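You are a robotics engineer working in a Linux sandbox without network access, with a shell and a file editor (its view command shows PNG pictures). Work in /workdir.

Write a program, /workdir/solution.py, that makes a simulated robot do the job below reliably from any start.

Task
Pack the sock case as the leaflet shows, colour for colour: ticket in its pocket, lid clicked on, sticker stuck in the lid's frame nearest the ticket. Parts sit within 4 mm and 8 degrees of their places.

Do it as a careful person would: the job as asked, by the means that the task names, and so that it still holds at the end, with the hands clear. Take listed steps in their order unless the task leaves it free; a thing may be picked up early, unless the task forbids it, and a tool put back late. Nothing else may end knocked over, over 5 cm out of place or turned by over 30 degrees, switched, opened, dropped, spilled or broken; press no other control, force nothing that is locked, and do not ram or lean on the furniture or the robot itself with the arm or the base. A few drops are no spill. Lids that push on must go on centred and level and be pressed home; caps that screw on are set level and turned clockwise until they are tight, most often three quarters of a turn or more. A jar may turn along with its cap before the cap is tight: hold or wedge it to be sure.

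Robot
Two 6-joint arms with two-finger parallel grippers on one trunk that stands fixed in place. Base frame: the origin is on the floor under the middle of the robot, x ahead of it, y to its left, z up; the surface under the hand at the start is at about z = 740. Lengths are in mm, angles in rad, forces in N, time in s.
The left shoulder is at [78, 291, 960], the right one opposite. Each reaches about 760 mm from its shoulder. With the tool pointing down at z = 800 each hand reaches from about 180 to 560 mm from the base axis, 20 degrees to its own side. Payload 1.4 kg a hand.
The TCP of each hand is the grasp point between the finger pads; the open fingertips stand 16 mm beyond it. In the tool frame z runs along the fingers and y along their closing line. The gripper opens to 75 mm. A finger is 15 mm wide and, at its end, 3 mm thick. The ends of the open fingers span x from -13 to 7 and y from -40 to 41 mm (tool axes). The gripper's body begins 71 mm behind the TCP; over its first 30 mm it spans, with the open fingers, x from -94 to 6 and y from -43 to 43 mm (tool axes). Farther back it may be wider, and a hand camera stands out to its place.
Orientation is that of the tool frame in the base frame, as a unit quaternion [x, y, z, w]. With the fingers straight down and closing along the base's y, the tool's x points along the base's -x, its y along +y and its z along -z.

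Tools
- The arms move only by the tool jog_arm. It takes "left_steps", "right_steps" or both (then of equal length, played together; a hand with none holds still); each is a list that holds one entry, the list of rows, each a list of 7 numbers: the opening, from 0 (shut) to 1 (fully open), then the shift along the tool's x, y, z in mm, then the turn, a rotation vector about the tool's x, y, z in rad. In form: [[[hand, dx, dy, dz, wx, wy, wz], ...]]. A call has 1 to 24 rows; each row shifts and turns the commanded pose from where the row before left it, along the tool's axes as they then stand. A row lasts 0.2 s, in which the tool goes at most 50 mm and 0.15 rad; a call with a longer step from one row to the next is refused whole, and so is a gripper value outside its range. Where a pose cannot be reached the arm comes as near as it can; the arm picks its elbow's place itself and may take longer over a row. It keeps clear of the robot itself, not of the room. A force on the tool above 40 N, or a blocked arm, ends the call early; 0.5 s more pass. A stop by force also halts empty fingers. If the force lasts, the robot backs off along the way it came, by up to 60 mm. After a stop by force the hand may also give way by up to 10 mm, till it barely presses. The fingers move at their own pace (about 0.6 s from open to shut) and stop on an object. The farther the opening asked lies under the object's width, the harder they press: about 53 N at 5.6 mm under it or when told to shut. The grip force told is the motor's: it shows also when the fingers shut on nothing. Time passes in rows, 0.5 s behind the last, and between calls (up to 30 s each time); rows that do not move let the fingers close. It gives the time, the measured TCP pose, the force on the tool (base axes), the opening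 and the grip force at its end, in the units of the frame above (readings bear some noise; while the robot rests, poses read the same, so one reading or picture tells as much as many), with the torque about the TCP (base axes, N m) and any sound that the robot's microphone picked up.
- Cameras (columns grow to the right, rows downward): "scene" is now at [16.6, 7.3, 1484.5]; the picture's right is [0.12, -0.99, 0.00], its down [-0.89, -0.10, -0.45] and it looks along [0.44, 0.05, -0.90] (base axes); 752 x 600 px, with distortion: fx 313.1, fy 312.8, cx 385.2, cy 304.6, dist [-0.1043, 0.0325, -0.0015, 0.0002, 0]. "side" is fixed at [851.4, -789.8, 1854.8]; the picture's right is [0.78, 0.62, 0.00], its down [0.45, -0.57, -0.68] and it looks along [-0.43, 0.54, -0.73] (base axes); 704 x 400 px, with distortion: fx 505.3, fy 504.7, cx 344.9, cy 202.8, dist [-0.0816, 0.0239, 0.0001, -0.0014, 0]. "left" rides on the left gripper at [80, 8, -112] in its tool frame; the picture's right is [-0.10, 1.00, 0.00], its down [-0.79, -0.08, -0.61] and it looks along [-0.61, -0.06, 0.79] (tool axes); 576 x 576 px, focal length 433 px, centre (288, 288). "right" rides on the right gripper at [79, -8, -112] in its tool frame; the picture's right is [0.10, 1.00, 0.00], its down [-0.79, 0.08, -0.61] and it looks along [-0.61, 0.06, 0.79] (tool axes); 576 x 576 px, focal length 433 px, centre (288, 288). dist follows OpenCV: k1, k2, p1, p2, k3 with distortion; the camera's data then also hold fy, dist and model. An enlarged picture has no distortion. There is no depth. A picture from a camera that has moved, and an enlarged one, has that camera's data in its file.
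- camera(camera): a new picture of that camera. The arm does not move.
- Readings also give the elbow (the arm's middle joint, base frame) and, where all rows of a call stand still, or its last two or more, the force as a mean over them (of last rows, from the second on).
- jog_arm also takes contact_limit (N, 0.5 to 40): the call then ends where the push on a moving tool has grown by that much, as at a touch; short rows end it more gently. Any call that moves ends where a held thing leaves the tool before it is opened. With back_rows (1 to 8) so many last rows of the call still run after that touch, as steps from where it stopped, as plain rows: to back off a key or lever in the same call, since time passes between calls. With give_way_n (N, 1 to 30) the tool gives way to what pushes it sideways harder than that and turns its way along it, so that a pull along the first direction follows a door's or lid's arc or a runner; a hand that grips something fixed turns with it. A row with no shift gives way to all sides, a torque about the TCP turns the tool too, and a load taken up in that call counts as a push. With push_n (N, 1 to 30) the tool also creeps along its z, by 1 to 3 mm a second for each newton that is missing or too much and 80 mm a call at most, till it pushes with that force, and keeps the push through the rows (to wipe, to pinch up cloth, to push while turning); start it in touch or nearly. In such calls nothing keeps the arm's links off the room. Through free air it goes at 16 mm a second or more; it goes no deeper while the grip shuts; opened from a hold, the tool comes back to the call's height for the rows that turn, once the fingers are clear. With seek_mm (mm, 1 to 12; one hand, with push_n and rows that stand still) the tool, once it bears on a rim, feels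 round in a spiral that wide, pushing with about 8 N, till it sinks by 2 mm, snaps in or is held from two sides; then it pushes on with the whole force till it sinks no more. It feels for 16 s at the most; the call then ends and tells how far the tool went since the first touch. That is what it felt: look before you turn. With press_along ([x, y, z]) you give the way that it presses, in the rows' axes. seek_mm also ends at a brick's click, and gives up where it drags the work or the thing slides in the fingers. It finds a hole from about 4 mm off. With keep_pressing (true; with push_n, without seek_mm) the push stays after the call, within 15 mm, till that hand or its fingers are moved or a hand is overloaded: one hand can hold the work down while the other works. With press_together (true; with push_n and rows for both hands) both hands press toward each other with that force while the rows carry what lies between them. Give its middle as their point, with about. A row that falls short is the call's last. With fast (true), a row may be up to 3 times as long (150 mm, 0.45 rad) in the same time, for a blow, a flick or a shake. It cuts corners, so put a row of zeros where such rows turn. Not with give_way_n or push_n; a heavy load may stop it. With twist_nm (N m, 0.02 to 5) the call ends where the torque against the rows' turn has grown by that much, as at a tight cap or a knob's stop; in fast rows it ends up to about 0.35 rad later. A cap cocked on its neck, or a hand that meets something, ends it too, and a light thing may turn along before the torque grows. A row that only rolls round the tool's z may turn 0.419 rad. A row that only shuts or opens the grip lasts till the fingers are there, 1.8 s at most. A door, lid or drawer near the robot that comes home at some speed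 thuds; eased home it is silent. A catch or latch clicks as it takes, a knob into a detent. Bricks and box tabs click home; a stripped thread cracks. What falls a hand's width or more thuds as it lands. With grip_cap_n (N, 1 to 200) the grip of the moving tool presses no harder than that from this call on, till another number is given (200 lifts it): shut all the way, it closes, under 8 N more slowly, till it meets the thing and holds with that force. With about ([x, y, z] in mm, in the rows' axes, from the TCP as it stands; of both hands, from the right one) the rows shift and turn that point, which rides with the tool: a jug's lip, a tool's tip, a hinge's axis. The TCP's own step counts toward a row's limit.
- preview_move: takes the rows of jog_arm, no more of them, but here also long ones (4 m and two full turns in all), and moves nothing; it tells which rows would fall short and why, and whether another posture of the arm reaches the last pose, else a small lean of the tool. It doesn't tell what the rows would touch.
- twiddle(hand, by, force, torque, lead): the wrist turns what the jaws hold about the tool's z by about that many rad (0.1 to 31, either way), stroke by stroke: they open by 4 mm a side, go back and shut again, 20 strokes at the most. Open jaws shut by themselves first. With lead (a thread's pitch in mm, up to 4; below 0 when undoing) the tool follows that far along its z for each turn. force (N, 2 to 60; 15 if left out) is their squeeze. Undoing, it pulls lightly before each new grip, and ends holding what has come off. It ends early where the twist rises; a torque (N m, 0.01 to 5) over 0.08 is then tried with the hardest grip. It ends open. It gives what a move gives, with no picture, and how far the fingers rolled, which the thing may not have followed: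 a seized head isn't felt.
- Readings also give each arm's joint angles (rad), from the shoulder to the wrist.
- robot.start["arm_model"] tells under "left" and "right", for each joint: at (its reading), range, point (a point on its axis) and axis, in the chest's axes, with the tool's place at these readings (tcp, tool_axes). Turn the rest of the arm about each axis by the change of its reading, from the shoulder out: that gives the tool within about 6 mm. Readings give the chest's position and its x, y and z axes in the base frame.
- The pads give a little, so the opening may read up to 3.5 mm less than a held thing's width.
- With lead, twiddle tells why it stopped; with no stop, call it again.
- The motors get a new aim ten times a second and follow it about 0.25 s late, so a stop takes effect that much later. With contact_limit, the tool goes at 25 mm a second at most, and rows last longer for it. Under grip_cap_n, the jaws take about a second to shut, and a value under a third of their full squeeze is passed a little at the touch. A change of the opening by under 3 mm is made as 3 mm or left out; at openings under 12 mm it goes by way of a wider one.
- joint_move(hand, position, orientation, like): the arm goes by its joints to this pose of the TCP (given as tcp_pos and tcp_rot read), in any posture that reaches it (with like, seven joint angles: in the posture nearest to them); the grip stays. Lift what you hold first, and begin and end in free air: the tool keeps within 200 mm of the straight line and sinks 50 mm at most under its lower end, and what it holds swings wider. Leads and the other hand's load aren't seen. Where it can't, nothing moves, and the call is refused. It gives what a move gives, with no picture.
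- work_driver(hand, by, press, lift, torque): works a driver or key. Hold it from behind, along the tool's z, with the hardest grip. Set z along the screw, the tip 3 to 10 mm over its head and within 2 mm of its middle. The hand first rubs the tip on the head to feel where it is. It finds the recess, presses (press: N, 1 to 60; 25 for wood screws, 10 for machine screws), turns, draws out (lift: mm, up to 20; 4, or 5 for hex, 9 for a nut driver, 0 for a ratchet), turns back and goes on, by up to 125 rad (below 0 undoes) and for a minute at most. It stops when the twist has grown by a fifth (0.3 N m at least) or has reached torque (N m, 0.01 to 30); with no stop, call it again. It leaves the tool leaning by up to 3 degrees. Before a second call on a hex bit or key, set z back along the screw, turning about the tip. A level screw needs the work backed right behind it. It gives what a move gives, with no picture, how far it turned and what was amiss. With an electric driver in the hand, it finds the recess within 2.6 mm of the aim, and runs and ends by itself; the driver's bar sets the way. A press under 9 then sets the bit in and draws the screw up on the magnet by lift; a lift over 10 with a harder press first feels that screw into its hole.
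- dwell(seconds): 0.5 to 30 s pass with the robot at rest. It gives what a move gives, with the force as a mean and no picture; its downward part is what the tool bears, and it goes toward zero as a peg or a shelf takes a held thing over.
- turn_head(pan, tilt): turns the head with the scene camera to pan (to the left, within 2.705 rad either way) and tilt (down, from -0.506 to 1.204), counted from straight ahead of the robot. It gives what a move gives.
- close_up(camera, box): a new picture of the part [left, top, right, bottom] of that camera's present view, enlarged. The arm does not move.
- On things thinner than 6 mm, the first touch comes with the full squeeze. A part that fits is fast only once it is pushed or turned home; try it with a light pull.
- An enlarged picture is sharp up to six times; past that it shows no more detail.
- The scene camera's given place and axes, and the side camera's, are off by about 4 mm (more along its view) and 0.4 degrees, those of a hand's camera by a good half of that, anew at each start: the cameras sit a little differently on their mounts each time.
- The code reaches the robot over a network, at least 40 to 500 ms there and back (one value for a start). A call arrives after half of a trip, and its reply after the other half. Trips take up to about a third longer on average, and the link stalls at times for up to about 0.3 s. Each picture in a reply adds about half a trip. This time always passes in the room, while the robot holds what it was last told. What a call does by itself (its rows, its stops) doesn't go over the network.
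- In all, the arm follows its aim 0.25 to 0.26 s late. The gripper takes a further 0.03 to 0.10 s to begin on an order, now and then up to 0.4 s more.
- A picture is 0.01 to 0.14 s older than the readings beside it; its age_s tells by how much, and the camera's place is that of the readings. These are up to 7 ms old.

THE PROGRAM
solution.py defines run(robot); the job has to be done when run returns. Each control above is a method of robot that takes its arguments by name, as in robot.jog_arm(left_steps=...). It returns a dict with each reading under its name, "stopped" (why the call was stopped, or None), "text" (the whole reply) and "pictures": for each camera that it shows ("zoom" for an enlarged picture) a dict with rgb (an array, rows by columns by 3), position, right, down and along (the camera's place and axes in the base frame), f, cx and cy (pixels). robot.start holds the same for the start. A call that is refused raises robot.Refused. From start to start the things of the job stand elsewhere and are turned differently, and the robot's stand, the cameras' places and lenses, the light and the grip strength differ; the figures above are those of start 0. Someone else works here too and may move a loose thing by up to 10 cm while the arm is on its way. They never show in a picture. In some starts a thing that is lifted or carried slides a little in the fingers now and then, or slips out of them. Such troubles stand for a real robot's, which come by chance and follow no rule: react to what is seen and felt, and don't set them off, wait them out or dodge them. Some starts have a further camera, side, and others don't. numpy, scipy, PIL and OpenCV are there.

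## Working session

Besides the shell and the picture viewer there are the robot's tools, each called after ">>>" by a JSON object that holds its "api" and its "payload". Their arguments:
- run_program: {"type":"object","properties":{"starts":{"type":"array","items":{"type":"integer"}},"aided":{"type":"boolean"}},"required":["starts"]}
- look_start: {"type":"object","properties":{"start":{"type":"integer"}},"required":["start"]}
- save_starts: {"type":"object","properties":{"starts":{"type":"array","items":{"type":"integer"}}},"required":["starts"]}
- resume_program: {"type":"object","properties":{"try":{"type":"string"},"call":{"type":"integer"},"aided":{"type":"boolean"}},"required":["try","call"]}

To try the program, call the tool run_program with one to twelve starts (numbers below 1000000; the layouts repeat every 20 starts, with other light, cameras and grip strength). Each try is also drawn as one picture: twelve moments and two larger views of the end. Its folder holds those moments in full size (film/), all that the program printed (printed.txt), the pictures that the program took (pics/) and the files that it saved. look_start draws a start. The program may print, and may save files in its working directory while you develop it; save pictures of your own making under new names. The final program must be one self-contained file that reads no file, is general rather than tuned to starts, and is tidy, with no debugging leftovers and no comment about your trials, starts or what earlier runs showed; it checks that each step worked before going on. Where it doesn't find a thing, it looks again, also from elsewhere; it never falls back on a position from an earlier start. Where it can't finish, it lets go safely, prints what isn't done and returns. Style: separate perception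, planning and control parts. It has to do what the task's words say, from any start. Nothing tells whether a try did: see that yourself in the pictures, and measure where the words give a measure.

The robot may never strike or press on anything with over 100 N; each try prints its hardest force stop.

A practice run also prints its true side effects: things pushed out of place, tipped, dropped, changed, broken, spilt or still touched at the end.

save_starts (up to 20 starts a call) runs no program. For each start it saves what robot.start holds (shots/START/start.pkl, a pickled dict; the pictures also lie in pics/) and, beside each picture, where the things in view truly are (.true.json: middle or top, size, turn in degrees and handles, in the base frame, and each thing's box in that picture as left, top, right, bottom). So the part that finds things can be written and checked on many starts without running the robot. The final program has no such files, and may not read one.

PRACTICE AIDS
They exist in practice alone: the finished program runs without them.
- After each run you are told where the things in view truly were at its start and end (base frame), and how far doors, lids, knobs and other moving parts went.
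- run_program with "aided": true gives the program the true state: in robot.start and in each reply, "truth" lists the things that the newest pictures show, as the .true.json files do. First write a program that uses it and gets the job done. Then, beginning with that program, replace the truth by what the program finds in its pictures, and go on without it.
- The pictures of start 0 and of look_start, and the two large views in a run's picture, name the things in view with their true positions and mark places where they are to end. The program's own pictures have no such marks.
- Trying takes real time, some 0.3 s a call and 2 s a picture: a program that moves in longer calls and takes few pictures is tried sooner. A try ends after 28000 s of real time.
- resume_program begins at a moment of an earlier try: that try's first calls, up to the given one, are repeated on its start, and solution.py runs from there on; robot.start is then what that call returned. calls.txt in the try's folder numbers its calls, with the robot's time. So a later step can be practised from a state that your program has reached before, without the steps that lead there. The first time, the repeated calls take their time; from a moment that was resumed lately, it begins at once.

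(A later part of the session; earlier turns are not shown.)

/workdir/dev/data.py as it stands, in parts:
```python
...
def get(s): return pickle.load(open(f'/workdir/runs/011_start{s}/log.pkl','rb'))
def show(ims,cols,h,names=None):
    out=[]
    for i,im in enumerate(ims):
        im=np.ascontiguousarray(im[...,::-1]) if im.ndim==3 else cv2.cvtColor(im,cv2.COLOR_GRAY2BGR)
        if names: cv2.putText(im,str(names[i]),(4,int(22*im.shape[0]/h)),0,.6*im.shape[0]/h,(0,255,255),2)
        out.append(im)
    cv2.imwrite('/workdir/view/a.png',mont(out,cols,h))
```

```bash
cd /workdir && cat src/e_rolls.py src/f_calibration.py src/g_planning.py
```

```text
# ---------------------------------------------------------------------------------------------
# Rolls. A roll's frame lies in its middle; seen from its top, its groove winds out to the left.
# ---------------------------------------------------------------------------------------------

ROLL_RADIUS, ROLL_HALF = 23.5, 33.0
GROOVE_PITCH, GROOVE_START = 5.55, 6.4


def plan_pixels(view, T, half, step):
    """A grid on the x-y plane of a pose: its points in that frame and their pixels."""
    xs, ys = (np.arange(-h, h + step / 2, step) for h in half)
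    grid = np.stack([*np.meshgrid(xs, ys, indexing="ij"), np.zeros((len(xs), len(ys)))], -1)
    return grid, view.project(apply(T, grid))


def find_spirals(view, T, half, sense=1, least=0.3, step=0.7):
    """Spirals of one sense on the x-y plane of a pose, as (strength, pose), the clearest first."""
    grid, uv = plan_pixels(view, T, np.add(half, 20), step)
    image, shown = read_pixels(view.feature(brightness), uv), view.shows(uv)
    detail = image - cv2.GaussianBlur(image, (0, 0), 2 / step)
    detail = shown * detail / np.sqrt(cv2.GaussianBlur(detail ** 2, (0, 0), 2 / step) + 0.01 ** 2)
    x, y = np.mgrid[-27:28, -27:28] * step
    r = np.hypot(x, y)
    ring = (r > 4) & (r < 18.5)
    wave = ring * np.exp(1j * (2 * np.pi * (r - GROOVE_START) / GROOVE_PITCH - sense * np.arctan2(y, x)))
    response = -fftconvolve(detail, wave[::-1, ::-1], "same") * np.sqrt(2) / ring.sum()
    strength = np.abs(response)
    peaks = np.argwhere((strength == ndimage.maximum_filter(strength, int(50 / step))) & (strength > least))
    found = [(strength[i, j], T @ level(*grid[i, j], -sense * np.angle(response[i, j]))) for i, j in peaks]
    return sorted(found, key=lambda spiral: -spiral[0])


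def top_colour(view, top):
    """The colour of a roll's end, of what the picture shows of it."""
    grid, uv = plan_pixels(view, top, (17, 17), 1.0)
    inside = (np.linalg.norm(grid, axis=-1) < 17) & view.shows(uv)
    return np.percentile(read_pixels(view.rgb, uv)[inside], 65, axis=0)


def case_white(view, case):
    """The colour that the case's rim has in the picture."""
    half = np.add(CASE_INNER, CASE_OUTER) / 2
    rim = np.vstack([side_edge(axis, sign, half, CASE_RIM, 1)[:, :3]
                     for axis, sign in itertools.product((0, 1), (1, -1))])
    uv = view.project(apply(case, rim))
    return np.percentile(read_pixels(view.rgb, uv)[view.shows(uv)], 70, axis=0)


class Calibration:
    """Where a hand truly is at given joint readings, learnt from its camera's views of the case."""

    OFFSETS = np.array([1.0, 1.5, 1.5, 3.0, 3.0, 3.0]) * DEG
    SAG = np.array([0.6, 0.6, 0.6, 0.6]) * DEG
    STAND = np.array([5.0, 5.0, 3.0, 0.3 * DEG, 0.3 * DEG, 0.3 * DEG])
    MOUNT = np.array([0.4, 0.4, 0.4, 0.3 * DEG, 0.3 * DEG, 0.3 * DEG])
    SCATTER = np.array([0.6, 0.6, 0.6, 0.2 * DEG, 0.2 * DEG, 0.2 * DEG])
    SIGMA = np.r_[OFFSETS, SAG, STAND, MOUNT]

    def __init__(self, kinematics):
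        self.kinematics = kinematics
        self.x = np.zeros(len(self.SIGMA))
        self.root = np.eye(len(self.SIGMA))
        self.seen = []

    @property
    def offsets(self):
        return self.x[:6] * self.OFFSETS

    def hand(self, q, x=None):
        offsets, sag, stand, mount = np.split((self.x if x is None else x) * self.SIGMA, (6, 10, 16))
        levers = -self.kinematics.jacobian(q, (-44, 0, -100))[..., 2, :] / (1, 400, 300, 140, 70, 1)
        T = self.kinematics.forward(q + offsets + np.r_[0, sag, 0] * levers)
        base = pose(p=self.kinematics.base)
        return displaced(base, stand) @ inverse(base) @ T @ pose(rot(mount[3:]), mount[:3])

    def joints(self, T):
        """The joint readings at which the hand is truly at T."""
        aim = self.kinematics.solve(T)
        q = aim - self.offsets
        for _ in range(3):
            q = q + aim - self.kinematics.solve(self.hand(q))
        return q

    def doubt(self, q):
        """Square root of the covariance of the hand's twist."""
        T = self.hand(q)
        slope = np.stack([difference(T, self.hand(q, self.x + 0.01 * column)) * 100
                          for column in self.root.T], 1)
        return np.linalg.cholesky(slope @ slope.T + np.diag(self.SCATTER ** 2))

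    def learn(self, q, T, cov):
        self.seen.append((q, T, np.linalg.inv(np.linalg.cholesky(cov + np.diag(self.SCATTER ** 2)))))
        result = least_squares(lambda x: np.concatenate(
            [x] + [weight @ difference(T, self.hand(q, x)) for q, T, weight in self.seen]), self.x)
        self.x = result.x
        self.root = np.linalg.cholesky(np.linalg.inv(result.jac.T @ result.jac))


def corrected_eye(view, seen):
    """The pose that puts the scene camera's case level on the mat, and the correction for it."""
    ray = seen[:3, 3] - view.eye
    case = level(*(view.eye + ray * (MAT - view.eye[2]) / ray[2]), heading(seen))
    return case, case @ inverse(seen)


# =============================================================================================
# Planning
# =============================================================================================


def lattice(xs, ys, zs):
    return np.array(list(itertools.product(xs, ys, zs)), float)


GRIPPER_BODY = np.vstack([
    lattice((-94, -69, -44, -19, 6), (-43, -21, 0, 21, 43), (-71, -101)),
    lattice((-76, -44, -12), (-32, 0, 32), (-130, -165, -200)),
    lattice((30, 60), (-25, 0, 25), (-112,)),
    [(x, y, z) for x, z in ((97, -99), (111, -117), (77, -143)) for y in (-30, 0, 30)]])
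FINGERTIP = np.array([-1.5, 0.0, 13.0])


def finger_points(gap):
    upper = np.array([(7.3, 26, -52), (8, 36, -70), (-30, 18, -70), (-50, 0, -45)]) + Y * gap / 2
    return np.vstack([finger_corners(gap, 1), finger_corners(gap, -1), upper, upper * [1, -1, 1]])


class Obstacle:
    """A box on a pose, which a radius widens and rounds in plan; fingers may enter a hollow one."""

    def __init__(self, T, half, height, radius=0.0, hollow=False):
        self.T, self.half, self.height = T, np.array(half, float), height
        self.radius, self.hollow = radius, hollow

    def distance(self, points):
        local = apply(inverse(self.T), points)
        dx, dy = np.abs(local[..., 0]) - self.half[0], np.abs(local[..., 1]) - self.half[1]
        plan = (np.hypot(np.maximum(dx, 0), np.maximum(dy, 0)) + np.minimum(np.maximum(dx, dy), 0)
                - self.radius)
        up = np.abs(local[..., 2] - self.height / 2) - self.height / 2
        return np.hypot(np.maximum(plan, 0), np.maximum(up, 0)) + np.minimum(np.maximum(plan, up), 0)


ROBOT_BODY = [Obstacle(shift(0, 0, 600), (164, 400), 262), Obstacle(shift(0, 0, 850), (60, 50), 700)] + [
    Obstacle(shift(60, y, 850), (0, 0), 150, 45) for y in (-300, 300)]
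MAT_TOP = Obstacle(shift(0, 0, 0), (2000, 2000), MAT)


def clearance(poses, points, obstacles, enough=25.0):
    """For each hand pose, the least distance of these tool points from the obstacles."""
    least = np.full(len(poses), enough)
    placed = points @ np.swapaxes(poses[:, :3, :3], 1, 2) + poses[:, None, :3, 3]
    middle, size = placed.mean(1), np.linalg.norm(points - points.mean(0), axis=1).max()
    for obstacle in obstacles:
        near = obstacle.distance(middle) < size + enough
        least[near] = np.minimum(least[near], obstacle.distance(placed[near]).min(1, initial=enough))
    return least


def merit(arm, poses, gap, obstacles, lifts=(0,)):
    """How well an arm takes each hand pose and those straight over it: 1 is easy, 0 is just so."""
    lifted = np.array([raised(poses, lift) for lift in lifts])
    flat, fingers = lifted.reshape(-1, 4, 4), finger_points(gap)
    merits = arm.room(flat) / 0.25 - 1
    near = np.flatnonzero(merits > -1.4)
    q = arm.calibration.joints(flat[near])
    merits[near] = np.min([
        (arm.kinematics.room(q) - 0.04) / 0.25,
        (clearance(arm.kinematics.forward(q), np.vstack([GRIPPER_BODY, fingers]), ROBOT_BODY) - 1) / 12,
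        (clearance(flat[near], GRIPPER_BODY, obstacles + [MAT_TOP]) - 3) / 15,
        clearance(flat[near], fingers, [o for o in obstacles if not o.hollow]) / 9], 0)
    return np.minimum(merits, 1).reshape(lifted.shape[:-2]).min(0)


def raised(T, height):
    return shift(z=height) @ T


class Move:
    """A way to take a thing from one place to another: the hand's poses at both ends."""

    def __init__(self, score, merit, arm, pick, place):
        self.score, self.merit, self.arm, self.pick, self.place = score, merit, arm, pick, place


def plan_move(arms, picks, places, costs, gaps, lifts, obstacles):
    """The best move, where picks[g] and places[g] hold the hand's possible poses with grasp g."""
    moves = []
    for rank, arm in enumerate(arms):
        ends = []
        for poses, gap, lift in zip((picks, places), gaps, lifts):
            merits = merit(arm, np.asarray(poses), gap, obstacles, (0, lift))
            twist = np.abs(arm.kinematics.solve(np.asarray(poses))[..., 4:]).sum(-1)
            scores = np.where(merits > 0, merits - 0.12 * twist, merits - 9)
            ends.append((scores.max(1), scores.argmax(1), merits))
        (first, i, pick_merits), (second, j, place_merits) = ends
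        scores = np.minimum(first, second) + 0.2 * (first + second) - costs - 0.4 * rank
        g = int(scores.argmax())
        moves.append(Move(scores[g], min(pick_merits[g, i[g]], place_merits[g, j[g]]), arm,
                          picks[g][i[g]], places[g][j[g]]))
    return max(moves, key=lambda move: move.score)


def plan_view(arm, target, yaw, distance, obstacles, lowest=880.0):
    """A hand pose, near the given yaw and distance, whose camera looks at the target."""
    sight = np.array([-0.5, 0.0, 0.866])
    poses, costs = [], []
    for swing, pitch, farther in itertools.product((0, -15, 15, -30, 30, -50, 50), range(-20, 41, 5),
                                                   (0, -30, 40, 80, 130)):
        T = tool(yaw + swing * DEG, pitch * DEG)
        T[:3, 3] = target - T[:3, :3] @ (sight * (distance + farther) + arm.mount[:3, 3])
        poses.append(T)
        costs.append(abs(swing) / 60 + abs(pitch - 10) / 100 + abs(farther) / 200)
    poses = np.array(poses)
    merits = merit(arm, poses, arm.gap, obstacles)
    scores = np.where((merits > 0) & (poses[:, 2, 3] >= lowest), merits - costs, -np.inf)
    return poses[scores.argmax()] if np.isfinite(scores.max()) else None


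def top_grasp(top, yaw, pitch, depth):
    """The hand over a point of a thing's top, its fingers' lowest corner that far under it."""
    T = tool(yaw, pitch) @ pose(p=-FINGERTIP)
    return pose(p=top - Z * (depth + apply(T, finger_corners(0, 1)[1:4])[:, 2].min())) @ T


def plan_card(arms, card, source, targets, obstacles):
    """A card is held near the end that its camera looks along, in either way round."""
    picks, places, costs = [], [], []
    for end, pitch, inset in itertools.product((1, -1), range(-15, 46, 5), card.insets):
        top = np.array([0, end * (card.length / 2 - inset), card.height])
        grasp = top_grasp(top, -end * np.pi / 2, pitch * DEG, card.depth)
        picks.append([source @ grasp])
        places.append([target @ grasp for target in targets])
        costs.append(abs(pitch - 10) / 100 + abs(inset - card.insets[0]) / 100)
    return plan_move(arms, picks, places, np.array(costs), (CARD_GAP, CARD_GAP), (50, 65), obstacles)


def plan_lid(arms, source, target, obstacles):
    """The lid is held by its handle."""
    picks, places, costs = [], [], []
    for end, pitch, along in itertools.product((1, -1), range(-25, 46, 5), (0, -15, 15)):
        grasp = top_grasp(np.array([0, along, LID_TOP + HANDLE_HEIGHT]), -end * np.pi / 2, pitch * DEG, 15)
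        picks.append([source @ grasp])
        places.append([target @ grasp, target @ turn(Z * np.pi) @ grasp])
        costs.append(abs(pitch - 5) / 100 + abs(along) / 60)
    return plan_move(arms, picks, places, np.array(costs), (HANDLE_GAP, HANDLE_GAP), (85, 50), obstacles)


def tipped(angle):
    """The sticker tipped up about its far end."""
    return shift(y=-STICKER_HALF[1]) @ turn(X * angle) @ shift(y=STICKER_HALF[1])


def sticker_grasp(swing, depth=14.0):
    """The fingers on both faces of the sticker's overhanging end, the camera toward the robot."""
    sideways = pose(np.array([-X, -Z, -Y]).T)
    return shift(y=STICKER_HALF[1] - depth) @ turn(Z * swing) @ sideways @ shift(z=-16)


def scooping(sticker, tilt, y, z, gap):
    """The hand, tilted from level, with its lower fingertip at y and z of the sticker's frame."""
    sideways = pose(np.array([-X, -Z, -Y]).T)
    return sticker @ shift(0, y, z) @ turn(X * tilt) @ sideways @ shift(0, -gap / 2, -16)


def plan_roll(arms, source, targets, obstacles, pitches=range(-30, 46, 5), yaws=range(0, 360, 15)):
    """A standing roll is held round its top, at one pitch from start to end."""
    grasps = np.array([[top_grasp(Z * ROLL_HALF, yaw * DEG, pitch * DEG, 20) for yaw in yaws]
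                       for pitch in pitches])
    places = np.concatenate([pose(p=target) @ grasps for target in targets], 1)
    return plan_move(arms, pose(p=source) @ grasps, places, np.abs(np.array(pitches) - 5) / 100,
                     ROLL_GAPS, (75, 75), obstacles)


CARD_GAP, HANDLE_GAP, STICKER_GAP, ROLL_GAPS = 16.0, 34.0, 28.0, (68.0, 56.0)
```

```bash
cd /workdir && cat src/h_control.py src/k_job.py
```

```text
# =============================================================================================
# Control
# =============================================================================================


class Trouble(Exception):
    """A step didn't go as it should."""


def reading(reply, side):
    return pose(Rotation.from_quat(reply[side + "_tcp_rot"]).as_matrix(), reply[side + "_tcp_pos"])


class Arm:
    """One arm, moved in true poses; its joints' friction is met by commanding past each aim."""

    FRICTION = np.array([5.5, 23.0, 14.0, 13.0, 12.0, 12.0]) * 1e-3
    STIFFNESS = np.array([55.0, 55.0, 55.0, 11.0, 11.0, 10.0]) * 1e3
    FULL_GAP = 75.0

    def __init__(self, robot, side):
        self.robot, self.side = robot, side
        self.kinematics = Kinematics(robot.start["arm_model"][side])
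        self.calibration = Calibration(self.kinematics)
        self.command = reading(robot.start, side)
        self.given_mount = inverse(self.command) @ View(robot.start["pictures"][side]).T
        self.mount = self.given_mount
        self.opening = 1.0
        self.lead = np.array([-self.FRICTION, self.FRICTION])
        self.way = np.zeros(6)
        self.note(robot.start)

    def note(self, reply):
        self.q = self.kinematics.solve(reading(reply, self.side))
        self.angles = list(reply[self.side + "_joint angles"])
        self.gap = reply[self.side + "_finger_gap"]
        self.force = np.array(reply[self.side + "_ft_force"])
        self.text = reply.get("text", "")

    @property
    def pose(self):
        return self.calibration.hand(self.q)

    def room(self, poses):
        return self.kinematics.room(self.kinematics.solve(poses) - self.calibration.offsets)

    def look(self, box=None):
        """A picture from the hand's camera, posed where that truly is, the gripper masked."""
        if box is None:
            view = View(self.robot.camera(camera=self.side)["pictures"][self.side])
            self.q = self.kinematics.solve(view.reported @ inverse(self.given_mount))
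        else:
            view = View(self.robot.close_up(camera=self.side, box=box)["pictures"]["zoom"])
        view.T = (self.pose @ self.mount @ inverse(self.given_mount)
                  @ inverse(self.kinematics.forward(self.q)) @ view.reported)
        cover_gripper(view, self.pose, self.gap)
        return view

    def doubt(self, point):
        """Square root of the covariance of the error with which a thing at this point is seen."""
        return 1.3 * carry(point - self.pose[:3, 3]) @ self.calibration.doubt(self.q)

    def sight(self, view, shape, T, root, what, least=0.5, **options):
        """Finds a thing near the pose at which it is expected; root is that pose's own doubt."""
        fit = locate(view, shape, T, combined(self.doubt(T[:3, 3]), root), **options)
        print("   sight", what, round(fit.share, 2), fit.count, xyt(inverse(T) @ fit.T))  #D
        dump(what, view, (shape, fit.T))  #D
        if fit.share < least:
            raise Trouble(f"the {self.side} hand's camera doesn't show the {what} where it should be")
        return fit.T

    def jog(self, rows, **options):
        reply = self.robot.jog_arm(**{self.side + "_steps": [rows]}, **options)
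        self.note(reply)
        for line in self.text.split("\n"):  #D
            if not line.startswith(("left", "right", "time_s", "chest", "head", "stops so far")): print("   !", line[:300])  #D
        return reply

    def send(self, aims, gap=None, **options):
        """Commands these joint angles in turn, as rows; the fingers go evenly to the gap."""
        limits, rows = self.kinematics.limits, []
        first, last = self.opening, self.opening if gap is None else gap / self.FULL_GAP
        for k, q in enumerate(aims):
            self.opening = first + (last - first) * min((k + 1) / max(len(aims) - 2, 1), 1)
            aim = self.kinematics.forward(np.clip(q, limits[:, 0] + 0.02, limits[:, 1] - 0.02))
            twist = difference(self.command, aim)
            count = int(max(np.linalg.norm(twist[:3]) / 48, np.linalg.norm(twist[3:]) / 0.145)) + 1
            for _ in range(count):
                axes = self.command[:3, :3].T / count
                rows.append([self.opening, *(axes @ twist[:3]).tolist(), *(axes @ twist[3:]).tolist()])
                self.command = displaced(self.command, twist / count)
        for first in range(0, len(rows), 24):
            stopped = self.jog(rows[first:first + 24], **options)["stopped"]
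            if stopped:
                self.rest()
                raise Trouble(f"the {self.side} arm was stopped: {stopped}")

    def press(self, limit, point=(0, 0, 0), until=None):
        """Presses straight down, harder and harder, till a sound is heard or the force is reached."""
        start, heard = self.q.copy(), False
        bend = -self.kinematics.jacobian(start, point)[2] / self.STIFFNESS
        for force in np.arange(6.0, 2 * limit, 4.0):
            self.send([start + bend * (force - 2), start + bend * force])
            print("   press", force, self.force, xyt(inverse(self.calibration.hand(start)) @ self.pose))  #D
            heard = until is not None and any(sound in self.text for sound in until)
            if heard or np.linalg.norm(self.force) > limit:
                break
        self.way = np.zeros(6)
        self.send([start + bend * force * share for share in (0.7, 0.4, 0.2, 0, 0)])
        return heard

    def restate(self):
        """In free air, makes the arm's command the one that is reckoned with here."""
        self.note(self.robot.joint_move(
            hand=self.side, position=self.command[:3, 3].tolist(), like=self.angles,
            orientation=Rotation.from_matrix(self.command[:3, :3]).as_quat().tolist()))

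    def rest(self):
        """Takes the pose that the arm has come to as its command."""
        self.command, self.way = self.kinematics.forward(self.q), np.zeros(6)

    def leads(self):
        return np.where(self.way > 0, self.lead[1], np.where(self.way < 0, self.lead[0],
                                                             self.lead.mean(0)))

    def follow(self, path, free=True, **options):
        """Follows joint angles; in free air it learns how far the joints trail their commands."""
        if min(self.kinematics.room(np.array(path))) < min(0.0, self.kinematics.room(self.q)):
            raise Trouble(f"the {self.side} arm can't reach there")
        last, run, aims = self.q.copy(), np.zeros(6), []
        for q in path:
            step = np.where(np.abs(q - last) > 0.0015, q - last, 0)
            run = np.where(step * self.way < 0, 0, run) + np.abs(step)
            self.way = np.where(step != 0, np.sign(step), self.way)
            last += step
            aims.append(q + self.leads())
        self.send(aims + aims[-1:] * 2, **options)
        if free:
            trail = self.way * np.clip(self.way * (aims[-1] - self.q), 0, 2 * self.FRICTION)
            for side, way in zip(self.lead, (-1, 1)):
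                side += np.where((run > 0.02) & (self.way == way), 0.4 * (trail - side), 0)

    def line(self, start, end, step):
        twist = difference(start, end)
        count = int(max(np.linalg.norm(twist[:3]) / step, np.linalg.norm(twist[3:]) * 250 / step)) + 1
        return [self.calibration.joints(displaced(start, twist * (k + 1) / count)) for k in range(count)]

    def move(self, *poses, step=20.0, **options):
        """Moves the hand in straight lines through these poses."""
        path = []
        for start, end in zip((self.pose,) + poses, poses):
            path += path[-1:] + self.line(start, end, step)
        self.follow(path, **options)

    def travel(self, T, height):
        """Takes the hand up to a height, round to over the pose and down to it."""
        start, end = (self.highest(P, max(height, P[2, 3])) for P in (self.pose, T))
        qa, qb = self.calibration.joints(start), self.calibration.joints(end)
        count = int(max(np.linalg.norm(difference(start, end)[:3]) / 30, np.abs(qb - qa).max() / 0.11)) + 1
        path = self.line(self.pose, start, 20.0)
        path += path[-1:]
        for share in np.linspace(0, 1, count + 1)[1:]:
            q = qa + (qb - qa) * share
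            P = self.calibration.hand(q)
            floor = start[2, 3] + (end[2, 3] - start[2, 3]) * share
            path.append(q if P[2, 3] >= floor else self.calibration.joints(self.highest(P, floor)))
        self.follow(path + path[-1:] + self.line(end, T, 20.0))

    def highest(self, T, height):
        """The pose straight over T that comes nearest to the height."""
        poses = np.array([raised(T, up) for up in np.linspace(0, height - T[2, 3], 20)])
        fits = self.room(poses) > min(0.06, self.room(T) - 0.001)
        return poses[np.flatnonzero(np.cumprod(fits))[-1]]

    def settle(self, T, within, point=(0, 0, 0), axes=np.eye(4), tries=10):
        """Creeps to a pose till a point of the hand is within (mm, degrees; along axes) of its aim."""
        weight = np.kron(np.eye(2), axes[:3, :3].T) / (np.array(within) * np.repeat((1, DEG), 3))[:, None]
        at = pose(p=point)
        trace = []  #D
        for attempt in range(tries + 1):
            error = weight @ difference(self.pose @ at, T @ at)
            trace.append((np.round(error * within, 1), np.round(1e3 * (self.kinematics.solve(self.command) - self.q)), self.force))  #D
            if np.abs(error).max() < 1 or attempt == tries:
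                if attempt >= 6: [print("        ", *t) for t in trace]  #D
                print("     settle", attempt, np.round(error * within, 1))  #D
                return np.abs(error).max() < 1
            J = weight @ self.kinematics.jacobian(self.q, point)
            active = np.ones(6, bool)
            for _ in range(2):
                A = J * active
                step = np.linalg.solve(A.T @ A + np.eye(6) / 0.012 ** 2, A.T @ error)
                active &= (step * self.way > 0) | (np.abs(step) > 0.0012)
            step = 0.8 * step * active
            turned = active & (step * self.way <= 0)
            self.way = np.where(turned, np.sign(step), self.way)
            push = np.where(turned, 0.9 * self.leads(), self.kinematics.solve(self.command) - self.q)
            self.send([self.q + np.clip(push, -2 * self.FRICTION, 2 * self.FRICTION) + step] * 2)

    def grip(self, gap, force=200.0):
        self.opening = min(gap / self.FULL_GAP, 1.0)
        self.jog([[self.opening, 0, 0, 0, 0, 0, 0]] * 3, grip_cap_n=force)


class SceneCamera:
    """Close-ups from the head's camera, posed where that truly is."""

    def __init__(self, robot):
        self.robot = robot
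        self.whole = View(robot.start["pictures"]["scene"])
        self.correction = np.eye(4)

    def look(self, T, half, height=60.0):
        """A close-up of the box that stands on the pose."""
        corners = apply(inverse(self.correction) @ T,
                        lattice((-half[0], 0, half[0]), (-half[1], 0, half[1]), (0, height)))
        uv = np.clip(self.whole.project(corners), 0, self.whole.size)
        box = np.r_[uv.min(0), uv.max(0)].tolist()
        view = View(self.robot.close_up(camera="scene", box=box)["pictures"]["zoom"])
        view.T = self.correction @ view.reported
        return view


# =============================================================================================
# The job
# =============================================================================================

TRAVEL_HEIGHT = 895.0
LONG_PLACES = [level(x, 0, CASE_FLOOR) for x in (29, -29)]
SHORT_PLACES = [level(0, y, CASE_FLOOR, np.pi / 2) for y in (58, 0, -58)]


def dump(name, view, *pairs):  #D
    im = view.rgb.copy()  #D
    for shape, T in pairs:  #D
        P, uv, n = project_edges(view, shape.seen_from(view, T), T); ok = view.shows(uv)  #D
        off = edge_offsets(view.feature(shape.feature), uv, n, 3, shape.contrast)  #D
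        for u, o, s in zip(uv, off, ok):  #D
            if np.abs(u).max() < 3000: cv2.circle(im, (int((u[0]-.5)*16), int((u[1]-.5)*16)), 12, (0,0,255) if not s else (0,255,0) if abs(o) < 1 else (255,0,0), -1, cv2.LINE_AA, 4)  #D
    dump.n = getattr(dump, "n", 0) + 1  #D
    cv2.imwrite("d%03d_%s.png" % (dump.n, name), im[..., ::-1])  #D
    import pickle; maps, view._maps = view._maps, {}  #D
    pickle.dump((view.__dict__, [T for _, T in pairs]), open("d%03d_%s.pkl" % (dump.n, name), "wb")); view._maps = maps  #D
def xyt(T): return np.round(np.r_[T[:3, 3], rotvec(T[:3, :3]) / DEG], 1)  #D
np.set_printoptions(suppress=True, precision=2, linewidth=170)  #D


class Bench:
    """The robot with what it knows of the things before it."""

    def __init__(self, robot):
        self.left, self.right = Arm(robot, "left"), Arm(robot, "right")
        self.scene = SceneCamera(robot)
        self.case = self.rack = self.lid = None
        self.racked = LONG_DIVIDERS + SHORT_DIVIDERS

    def park(self, arm):
        side = np.sign(arm.kinematics.base[1])
        place = shift(270, side * 490, 980) @ tool(side * 25 * DEG)
        if np.abs(difference(arm.pose, place)[:3]).max() > 40:
            arm.travel(place, TRAVEL_HEIGHT)

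    def obstacles(self):
        return [Obstacle(self.case, CASE_FLANGE, CASE_RIM)]

    def find_case(self):
        wide = self.scene.look(level(450, 0, MAT), (330, 560))
        rough = locate(wide, CASE, level(480, 0, MAT), spread(90, 100, yaw=12), draws=40000, first=10)
        view = self.scene.look(rough.T, (135, 150))
        fit = refine([view], CASE, rough.T, spread(5, 5, 6, 0.5, 0.5, 2), reaches=(12, 8, 5, 3, 2, 2))
        if fit.share < 0.6:
            raise Trouble("the case isn't found")
        self.case, correction = corrected_eye(view, fit.T)
        self.scene.correction = correction @ self.scene.correction
        print("case", xyt(self.case), fit.share)  #D

    def track_case(self):
        view = self.scene.look(self.case, (135, 150))
        fit = locate(view, CASE, self.case, spread(5, 5, yaw=2), draws=1500)
        print("case", xyt(fit.T), round(fit.share, 2))  #D
        self.case = fit.T
        return view

    def find_rack(self):
        shape = rack_shape(self.racked)
        if self.rack is None:
            wide = self.scene.look(level(450, -250, MAT), (300, 330))
            self.rack = locate(wide, shape, level(300, -300, MAT), spread(70, 100, yaw=10), draws=30000, first=8).T
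        view = self.scene.look(self.rack, (100, 140))
        fit = locate(view, shape, self.rack, spread(3, 3, yaw=1), draws=1000)
        print("rack", xyt(fit.T), round(fit.share, 2))  #D
        self.rack = fit.T

    def calibrate(self, arm):
        """Learns the arm's errors from views of the case, and its camera's from its fingers."""
        centre = apply(self.case, (0, 0, 30))
        toward = np.arctan2(*(centre - arm.kinematics.base)[1::-1])
        square = heading(self.case)
        across = square - np.sign(arm.kinematics.base[1]) * np.pi / 2
        sights = []
        for yaw, distance in ((toward, 330), (square, 280), (across, 300), (toward, 240)):
            T = plan_view(arm, centre, yaw, distance, self.obstacles())
            if T is None:
                continue
            arm.travel(T, TRAVEL_HEIGHT)
            view = arm.look()
            fit = locate(view, CASE, self.case, arm.doubt(self.case[:3, 3]),
                         draws=4000 if sights else 20000, first=14 if sights else 25, keep=6)
            print("  cal", xyt(T)[:3], round(fit.share, 2), fit.count, np.round(difference(self.case, fit.T) * [1, 1, 1, 57, 57, 57], 1))  #D
            dump("cal", view, (CASE, fit.T))  #D
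            if fit.share < 0.5:
                continue
            eye = self.case @ inverse(fit.T) @ view.T
            B = carry(arm.pose[:3, 3] - fit.T[:3, 3])
            sights.append((arm.q, eye, 4 * B @ fit.cov @ B.T, view))
            arm.calibration.learn(arm.q, eye @ inverse(arm.mount), sights[-1][2])
        if len(sights) < 2:
            raise Trouble(f"the {arm.side} hand's camera doesn't show the case")
        for *_, view in sights:
            view.T, view.mask = arm.given_mount, np.zeros_like(view.mask)
        fingers = refine([sight[3] for sight in sights], finger_shape(arm.gap), np.eye(4),
                         spread(3, 3, 3), reaches=(16, 12, 8, 5, 3, 2, 2))
        print("  fingers", xyt(fingers.T)[:3], round(fingers.share, 2))  #D
        arm.mount = inverse(fingers.T) @ arm.given_mount
        arm.calibration = Calibration(arm.kinematics)
        for q, eye, cov, _ in sights:
            arm.calibration.learn(q, eye @ inverse(arm.mount), cov)
        print("  offsets", arm.calibration.offsets / DEG)  #D
```

```bash
cd /workdir && cat dev/k_job_old.py | sed -n '/def see_held/,$p'; echo ------; cat dev/e17.py; echo ------; cat dev/e18.py
```

```text
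def see_held(arm, view, card, held):
    """Where the card lies in the hand, measured round where it was last known to lie."""
    T = arm.pose @ held
    fit = locate(view, card.held, T, spread(0.25, 3, 3, roll=2, pitch=0.2, yaw=0.15, axes=T), draws=1500, first=8)
    print("   held", round(fit.share, 2), fit.count, xyt(inverse(T) @ fit.T), fit.doubt((0, 0, 0)))  #D
    return fit


def take_card(bench, arm, card, grasp):
    """Takes a card out of the rack; returns its pose in the hand."""
    source = bench.rack @ shift(card.slot, 0, RACK_FLOOR)
    arm.grip(20)
    arm.travel(raised(source @ grasp, 35), TRAVEL_HEIGHT)
    view = arm.look()
    fit = locate(view, card.racked, source, np.hstack([spread(2.5, 2.5, 0.7, 0.3, 0.3, 0.6)]), draws=1500)
    print("   racked", round(fit.share, 2), fit.count, xyt(inverse(source) @ fit.T))  #D
    dump("racked", view, (card.racked, fit.T))  #D
    source = fit.T
    arm.move(source @ grasp, step=10)
    arm.settle(source @ grasp, (0.8, 2, 1.5, 1.5, 0.6, 0.5), axes=source)
    hand = arm.pose
    arm.grip(0)
    print("   gap", arm.gap, xyt(inverse(source) @ arm.pose @ inverse(grasp)))  #D
    off = difference(np.eye(4), inverse(source @ grasp @ inverse(grasp)) @ hand @ inverse(grasp))
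    held = inverse(displaced(np.eye(4), off * (0, 1, 1, 1, 0, 0)) @ grasp)
    arm.move(raised(arm.pose, 30), step=8)
    return held


def insert_divider(bench, card, target):
    source = bench.rack @ shift(card.slot, 0, RACK_FLOOR)
    good, arm, (grasp, place) = plan_divider([bench.right], card, source, bench.case @ target, bench.obstacles())
    print(card.name, "merit", good, xyt(grasp))  #D
    held = take_card(bench, arm, card, grasp)
    place = inverse(bench.case) @ place
    end = np.sign(grasp[1, 3])
    corner = shift(0, end * card.length / 2, 0)
    play = (CASE_INNER[1] if card.length > 200 else CASE_INNER[0]) - card.length / 2
    case = bench.case

    def hand(gap, height, tilt):
        """The hand's pose with the near lower corner that far from the wall and over the rim."""
        at = shift(0, end * (play - gap), CASE_RIM - CASE_FLOOR + height)
        return case @ place @ at @ corner @ turn(-X * end * tilt * DEG) @ inverse(corner) @ inverse(held)

    tilt = 14 / card.length / DEG
    arm.travel(hand(2.5, 12, tilt), TRAVEL_HEIGHT)
    for height in (5,):
        view = arm.look()
        fit = see_held(arm, view, card, held)
        held = inverse(arm.pose) @ fit.T
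        view.cover(apply(fit.T, card.corners()))
        seen = locate(view, CASE, case, spread(3, 3, 1.5, 0.5, 0.5, 1), draws=1500)
        print("   case", round(seen.share, 2), seen.count, xyt(inverse(case) @ seen.T), seen.doubt(apply(place @ corner, (0, 0, 45))))  #D
        case = seen.T
        view.mask[:] = 0; cover_gripper(view, arm.pose, arm.gap); dump("hover", view, (CASE, case), (card.held, fit.T))  #D
        arm.move(hand(2.5, height, tilt), step=5)
        arm.settle(hand(2.5, height, tilt), (0.7, 0.8, 1.5, 0.7, 0.7, 0.3), (held @ corner)[:3, 3], case @ place)
    arm.move(hand(2.5, -5, tilt), step=4, free=False)
    arm.settle(hand(2.5, -5, tilt), (1, 1.2, 1.5, 1, 1, 0.3), (held @ corner)[:3, 3], case @ place, tries=3)
    bench.scene.look(bench.case, (135, 150))  #D
    arm.move(hand(-1, -6, tilt), hand(-1.5, -8, 0), step=3, free=False)
    print("   level", xyt(inverse(case @ place) @ arm.pose @ held))  #D
    bench.scene.look(bench.case, (135, 150))  #D
    arm.move(hand(0, -41, 0), step=5, free=False)
    print("   down", xyt(inverse(case @ place) @ arm.pose @ held), arm.force)  #D
    arm.grip(16)
    arm.move(raised(arm.pose, 45), step=12)
    return arm


def run(robot):
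    bench = Bench(robot)
    bench.park(bench.left)
    bench.park(bench.right)
    bench.find_case()
    bench.calibrate(bench.right)
    bench.park(bench.right)
    for card, target in zip(LONG_DIVIDERS + SHORT_DIVIDERS, LONG_PLACES + SHORT_PLACES):
        bench.find_rack()
        arm = insert_divider(bench, card, target)
        bench.racked.remove(card)
        bench.park(arm)
        bench.track_case()
------
import pickle
def keep(bench, name):
    robot = bench.left.robot
    bench.left.robot = bench.right.robot = bench.scene.robot = None
    racked, bench.racked = bench.racked, [c.slot for c in bench.racked]
    pickle.dump(dict(left={**bench.left.__dict__, "kinematics": None, "calibration": {**bench.left.calibration.__dict__, "kinematics": None}},
                     right={**bench.right.__dict__, "kinematics": None, "calibration": {**bench.right.calibration.__dict__, "kinematics": None}},
                     scene={"correction": bench.scene.correction}, case=bench.case), open(name + ".pkl", "wb"))
    bench.racked = racked
    bench.left.robot = bench.right.robot = bench.scene.robot = robot
    print("KEPT", name, bench.left.robot.dwell(seconds=0.5)["time_s"])

def find_lid(bench):
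    wide = bench.scene.look(level(500, -280, MAT), (250, 330))
    T = locate(wide, HANDLE, level(480, -300, MAT), spread(70, 90, yaw=10), draws=30000, first=8).T
    view = bench.scene.look(T, (110, 135))
    fit = locate(view, LID, T, spread(4, 4, yaw=4))
    print("lid", xyt(fit.T), fit.share); dump("lid", view, (LID, fit.T))
    return fit.T

def do_lid(bench):
    lid = find_lid(bench)
    move = plan_lid([bench.right], lid, bench.case @ shift(z=LID_SEAT), bench.obstacles())
    arm, grasp = move.arm, inverse(lid) @ move.pick
    place = inverse(bench.case) @ move.place @ inverse(grasp)
    print("merit", move.merit, xyt(grasp), xyt(place))
    arm.grip(HANDLE_GAP)
    arm.travel(raised(move.pick, 60), TRAVEL_HEIGHT)
    lid = arm.sight(arm.look(), LID, lid, spread(2, 2, 1, yaw=0.5), "lid")
    arm.move(lid @ grasp, step=10)
    arm.settle(lid @ grasp, (1, 2, 1.2, 0.7, 0.7, 0.7), axes=lid)
    arm.grip(0); print("gap", arm.gap)
    held = inverse(grasp)
    arm.move(raised(arm.pose, 85), step=10)
    case = bench.case
    def hand(dx, dy, height, tilt):
        corner = shift(-CASE_OUTER[0], -CASE_OUTER[1], 0)
        return (case @ shift(dx, dy, CASE_RIM + height) @ corner @ turn(tilt * np.array([1 / 236, -1 / 178, 0]))
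                @ inverse(corner) @ shift(z=-LID_SEAT) @ place @ inverse(held))
    arm.travel(hand(0, 0, 32, 0), TRAVEL_HEIGHT)
    for height in (6, 4):
        view = arm.look()
        T = arm.pose @ held
        fit = locate(view, LID, T, spread(1, 2, 2, 1.5, 1, 0.7, axes=T), draws=1500)
        print("   held", round(fit.share, 2), fit.count, xyt(inverse(T) @ fit.T), fit.doubt((90, 120, 0))); dump("held", view, (LID, fit.T))
        held = inverse(arm.pose) @ fit.T
        case = arm.sight(view, CASE, case, spread(1, 1, yaw=0.5), "case", 0.2)
        arm.move(hand(0, 0, height, 0), step=5)
        arm.settle(hand(0, 0, height, 0), (0.5, 0.5, 1.2, 0.4, 0.4, 0.2), held[:3, 3], case)
    bench.scene.look(bench.case, (135, 150), 100)
    arm.move(hand(0, 0, -13, 0), step=3, free=False)
    print("down", xyt(inverse(case @ place) @ arm.pose @ held), arm.force)
    arm.look(); bench.scene.look(bench.case, (135, 150), 100)
    print("snap", arm.press(34, until=("snap", "click")))
    print("after", xyt(inverse(case @ place) @ arm.pose @ held), arm.force)
    arm.grip(HANDLE_GAP)
    arm.move(raised(arm.pose, 50), free=False)
    bench.park(arm)

def run(robot):
    np.set_printoptions(precision=3)
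    bench = Bench(robot)
    bench.park(bench.left); bench.park(bench.right)
    bench.find_case()
    for arm in (bench.left, bench.right):
        bench.calibrate(arm); bench.park(arm)
    keep(bench, "cal")
    do_lid(bench)
    bench.track_case()
    keep(bench, "lid")
LOG = []
_note = Arm.note
def note(self, reply):
    _note(self, reply)
    if hasattr(self, "command"): LOG.append((self.side, self.kinematics.solve(self.command), self.q, np.r_[self.force, reply[self.side + "_torque"]], self.kinematics.jacobian(self.q)))
    pickle.dump(LOG, open("log.pkl", "wb"))
Arm.note = note
------
import pickle
class Proxy:
    def __init__(s, robot, start): s._r, s.start = robot, start
    def __getattr__(s, k): return getattr(s._r, k)
def restore(robot, start, path):
    bench = Bench(Proxy(robot, pickle.load(open(f"/workdir/shots/{start}/start.pkl", "rb"))))
    d = pickle.load(open(path, "rb"))
    for side in ("left", "right"):
        arm = getattr(bench, side); c = d[side].pop("calibration")
        arm.__dict__.update({k: v for k, v in d[side].items() if k not in ("robot", "kinematics")})
        arm.calibration.__dict__.update({k: v for k, v in c.items() if k != "kinematics"})
    bench.scene.correction, bench.case = d["scene"]["correction"], d["case"]
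    return bench
LOG = []
_note = Arm.note
def note(self, reply):
    _note(self, reply)
    if hasattr(self, "command"): LOG.append((self.side, self.kinematics.solve(self.command), self.q, np.r_[self.force, reply[self.side + "_torque"]], self.kinematics.jacobian(self.q)))
    pickle.dump(LOG, open("log.pkl", "wb"))
Arm.note = note
def run(robot):
    bench = restore(robot, 16, "/workdir/runs/015_start16/lid.pkl")
    arm, case = bench.left, bench.case
    guess = case @ shift(263 - 457, 7, 51)
    view = bench.scene.look(guess @ shift(z=-50), (60, 80))
    fit = locate(view, STICKER, guess, spread(4, 4, yaw=3)); source = fit.T
    print("sticker", xyt(source), fit.share)
    tilt = 60 * DEG
    def hand(y, z, gap): return scooping(source, tilt, y, z, gap)
    print(merit(arm, np.array([hand(27, -14, 50), hand(45, 15, 50)]), 50, bench.obstacles()))
    arm.grip(50)
    arm.travel(hand(48, 22, 50), 930)
    source = arm.sight(arm.look(), STICKER, source, spread(2, 2, 1, yaw=1), "sticker", 0.2)
    arm.move(hand(44, 8, 50), hand(31, -14, 50), step=5)
    arm.settle(hand(28, -14, 50), (2, 1.2, 1.2, 1.5, 1.5, 1.5))
    def pics(): arm.look(); bench.scene.look(guess @ shift(z=-50), (70, 100), 100)
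    pics()
    arm.move(hand(22, 0, 30), step=4, gap=30, free=False, grip_cap_n=20); print("gap", arm.gap, xyt(inverse(hand(22, 0, 30)) @ arm.pose)); pics()
    arm.move(hand(15, 7, 0), step=4, gap=0, free=False); arm.grip(0, 20); print("gap", arm.gap, xyt(inverse(hand(15, 7, 0)) @ arm.pose)); pics()
    arm.move(hand(4, 25, 0), step=4, free=False); print(arm.force); pics()
    arm.move(hand(-6, 44, 0), hand(0, 75, 0), step=4, free=False); print(arm.force); pics()
    target = case @ shift(-52, 0, LID_SEAT + LID_TOP)
    def hand(tilt, free, up=0): return scooping(target, tilt * DEG, 20 - free * (1 - np.cos(tilt * DEG)), free * np.sin(tilt * DEG) + up, 0)
    arm.travel(hand(30, 55, 12), 900)
    def pics(): arm.look(); bench.scene.look(target @ shift(z=-20), (70, 100), 70)
    arm.settle(hand(30, 55, 12), (1, 1, 1.5, 1, 1, 1)); pics()
    arm.move(hand(30, 55, -2), step=3, free=False); pics()
    arm.move(hand(30, 20, 0), step=3, free=False); pics()
    arm.grip(14); pics()
    arm.move(shift(y=25) @ hand(30, 20, 4), step=3, free=False); pics()
    arm.move(raised(arm.pose, 50)); pics()
```

```bash
cd /workdir && cat dev/lib.py dev/data.py dev/mont.py dev/feas2.py; cat dev/roll2.py; ls dev runs shots; nproc
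```

```text
import glob,pickle,time,sys
exec(''.join(open(f).read() for f in sorted(glob.glob('/workdir/src/*.py'))))
from data import *
np.set_printoptions(suppress=True,precision=2,linewidth=170)
def overlay(view,shape,T,k=1,im=None):
    im=cv2.resize(view.rgb,None,fx=k,fy=k,interpolation=cv2.INTER_CUBIC) if im is None else im
    P,uv,n=project_edges(view,shape.seen_from(view,T),T); ok=view.shows(uv)
    off=edge_offsets(view.feature(shape.feature),uv,n,3,shape.contrast)
    for u,o,s in zip(uv,off,ok):
        if np.abs(u).max()<3000: cv2.circle(im,(int((u[0]*k-.5)*16),int((u[1]*k-.5)*16)),20,(0,0,255) if not s else (0,255,0) if abs(o)<1 else (255,0,0),-1,cv2.LINE_AA,4)
    return im
def xyt(T): return np.r_[T[:3,3],np.degrees(rotvec(T[:3,:3]))]
CAL=pickle.load(open('/workdir/dev/cal.pkl','rb'))
def sview(k,name,sc=None):
    v=View((sc or get(k)[2])[name]); v.T=CAL[k]['C']@v.T; return v
def planim(v,T,x0,x1,y0,y1,z,res=.25,gamma=.7,grid=10):
    xs=np.arange(x1,x0,-res)-res/2; ys=np.arange(y1,y0,-res)-res/2
    P=np.stack([*np.meshgrid(xs,ys,indexing='ij'),np.full((len(xs),len(ys)),z)],-1)
    im=(255*(v.sample(v.rgb,apply(T,P))/255.)**gamma).astype(np.uint8)
    for x in np.arange(np.ceil(x0/grid)*grid,x1,grid):
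        r=int((x1-x)/res); cv2.line(im,(0,r),(8,r),(0,255,255)); cv2.putText(im,'%d'%x,(9,r+4),0,.35,(0,255,255))
        for y in np.arange(np.ceil(y0/grid)*grid,y1,grid): cv2.circle(im,(int((y1-y)/res),r),1,(0,255,255),-1)
    for y in np.arange(np.ceil(y0/grid/2)*grid*2,y1,grid*2): cv2.putText(im,'%d'%y,(int((y1-y)/res)-10,10),0,.35,(0,255,255))
    return im
LAYOUT={0:(0,0),3:(0,0),5:(0,0),7:(0,0),16:(0,0),19:(0,0),4:(0,50),10:(0,50),6:(0,-50),2:(0,-100),8:(0,-100),9:(0,-100),1:(100,100),13:(100,100),18:(100,100),11:(-50,100),12:(-50,100),14:(-50,100),15:(-50,-100),17:(-50,50)}
class FakeRobot:
    def __init__(s,start): s.start=start
def arms_of(k):
    r=FakeRobot(get(k)[0]); out=[]
    for side in ('left','right'):
        a=Arm(r,side); c=CAL[k][side]; a.calibration.x,a.calibration.root=c[0],c[1]; out.append(a)
    return out
import pickle,glob,cv2,numpy as np
from mont import mont
STARTS=[1,2,4,6,9,11,13,15,16,17,18,19]
def get(s): return pickle.load(open(f'/workdir/runs/011_start{s}/log.pkl','rb'))
def show(ims,cols,h,names=None):
    out=[]
    for i,im in enumerate(ims):
        im=np.ascontiguousarray(im[...,::-1]) if im.ndim==3 else cv2.cvtColor(im,cv2.COLOR_GRAY2BGR)
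        if names: cv2.putText(im,str(names[i]),(4,int(22*im.shape[0]/h)),0,.6*im.shape[0]/h,(0,255,255),2)
        out.append(im)
    cv2.imwrite('/workdir/view/a.png',mont(out,cols,h))
import sys,cv2,numpy as np,glob
def mont(ims,cols,h=None):
    h=h or ims[0].shape[0]
    ims=[cv2.resize(i,(int(i.shape[1]*h/i.shape[0]),h),interpolation=cv2.INTER_AREA if h<i.shape[0] else cv2.INTER_CUBIC) for i in ims]
    R=[np.hstack(ims[i:i+cols]) for i in range(0,len(ims),cols)]; w=max(r.shape[1] for r in R)
    return np.vstack([np.pad(r,((0,0),(0,w-r.shape[1]),(0,0))) for r in R])
if __name__=='__main__':
    d,cols,h=sys.argv[1],int(sys.argv[2]),int(sys.argv[3]); ims=[]
    d=glob.glob(f'/workdir/runs/{d}*')[0]
    for n in sys.argv[4:]:
        f=(glob.glob(f'{d}/pics/{int(n):03d}_*.png') if n.isdigit() else glob.glob(f'{d}/{n}'))[0]; im=cv2.imread(f); cv2.putText(im,n,(4,18),0,.6,(0,255,255),2); ims.append(im)
    cv2.imwrite('/workdir/view/a.png',mont(ims,cols,h))
from lib import *
L,R=arms_of(16)
L.calibration.x[:]=0
for dx,dy in sorted(set(LAYOUT.values())):
    case=level(457+dx,-11+dy,749); st=case@shift(263-457,7,51); c=shift(-35,-30)@case if dx>0 else case
    obs=[Obstacle(c,CASE_FLANGE,76.2),Obstacle(c@shift(z=76),HANDLE_HALF,20),Obstacle(c@shift(-106),(3,28),69)]
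    tg=c@shift(-52,0,LID_SEAT+LID_TOP)
    row=[]
    for swing in (-15,0,15):
        g=sticker_grasp(swing*DEG); A=np.arange(5,81,1)
        m=merit(L,np.array([scooping(st@tipped(a*DEG)@g,st) for a in A]),36,obs,(0,40))
        m2=merit(L,np.array([raised(tg@tipped(a*DEG)@g,-56*np.sin(a*DEG)+6) for a in A]),10,obs,(0,40))
        row.append('sw%+d: '%swing+' / '.join('%d-%d'%(A[x>.4][0],A[x>.4][-1]) if (x>.4).any() else '--' for x in (m,m2)))
    print((dx,dy),'   '.join(row))
from lib import *
rows=[]
for k in STARTS:
    s,d,sc,log=get(k); v=sview(k,'rolls',sc); case=CAL[k]['case']
    W=case_white(sview(k,'case',sc),case)
    t0=time.time(); f=find_spirals(v,level(430,250,815),(300,350),least=.2); g=find_spirals(v,level(430,250,815),(300,350),sense=-1,least=.1)
    print(k,W,'%.1fs'%(time.time()-t0),np.array([a for a,_ in f]),'mirror max %.2f'%g[0][0])
    for a,T in f:
        if a<.3: continue
        tr=[t for t in s['truth'] if 'roll' in t['name'] and np.hypot(*(T[:2,3]-t['centre'][:2]))<20]
        c=top_colour(v,T)
        rows.append((tr[0]['name'].split()[0] if tr else '?',k,np.log((c+8)/(W+8)),((np.degrees(heading(T))-tr[0]['yaw']+180)%360-180) if tr else 0))
for n in sorted({r[0] for r in rows}):
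    L=np.array([r[2] for r in rows if r[0]==n]); F=np.c_[L.mean(1),L-L.mean(1,keepdims=True)]
    print(n,len(L),F.mean(0),'sd',F.std(0),'bright range',F[:,0].min().round(2),F[:,0].max().round(2),'yaw err',np.round(np.percentile([r[3] for r in rows if r[0]==n],[0,50,100])))
dev:
G.pkl
V.pkl
base.py
build.sh
cal.pkl
cal1.py
cal2.py
cal3.py
cal4.py
cases.pkl
ctl.py
data.py
e1.py
e13.py
e14.py
e15.py
e16.py
e17.py
e18.py
e2.py
e3.py
e4.py
e5.py
e6.py
e7.py
e8.py
feas.py
feas2.py
fit0.py
ideal.py
k_job_old.py
lib.py
mont.py
p1.py
plot.py
reach.py
reach2.py
roll1.py
roll2.py
rolltop.npy
t1.py
t2.py
t3.py
t4.py
t5.py
t6.py
t7.py
tri1.py
x7.pkl

runs:
002_start0
003_start0
004_start0
005_start0
006_start0
007_start0
008_start0
009_start0
010_start0
011_start1
011_start11
011_start13
011_start15
011_start16
011_start17
011_start18
011_start19
011_start2
011_start4
011_start6
011_start9
012_start0
013_start17
014_start17
015_start16
016_start16
017_start6
018_start16

shots:
0
1
10
11
12
13
14
15
16
17
18
19
2
3
4
5
6
7
8
9
2
```

View /workdir/start0/pics/000_scene.png

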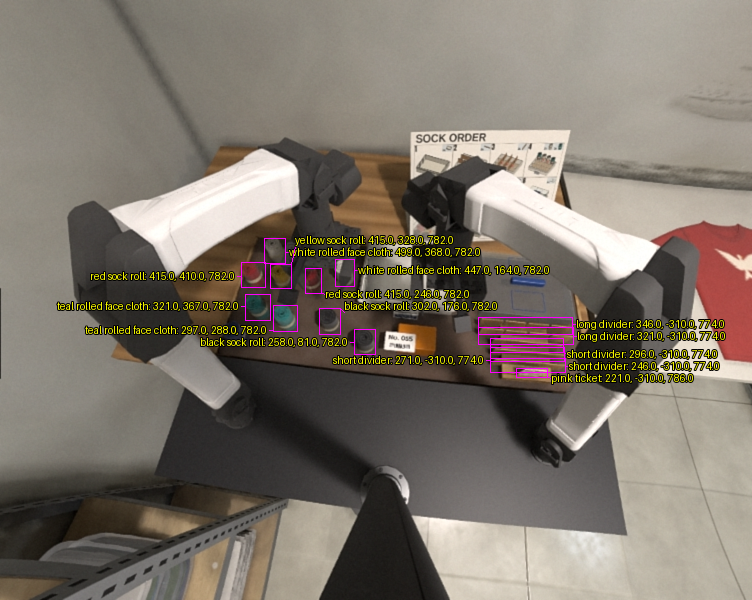

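```bash
cd /workdir/dev && cat > v1.py <<'E'
from lib import *
s,d,sc,log=get(16); print(sc.keys(), {k:v['rgb'].shape for k,v in sc.items()})
ims=[]
for k in (16,1,11,15):
    s,d,sc,log=get(k)
    ims.append(sc['wide']['rgb'] if 'wide' in sc else list(sc.values())[0]['rgb'])
show(ims,2,520,[16,1,11,15])
E
python3 v1.py
```

```text
dict_keys(['full', 'wide', 'case', 'rolls', 'rack', 'lid', 'sticker', 'leaflet']) {'full': (600, 752, 3), 'wide': (599, 752, 3), 'case': (599, 752, 3), 'rolls': (599, 752, 3), 'rack': (599, 752, 3), 'lid': (599, 752, 3), 'sticker': (599, 752, 3), 'leaflet': (599, 752, 3)}
```

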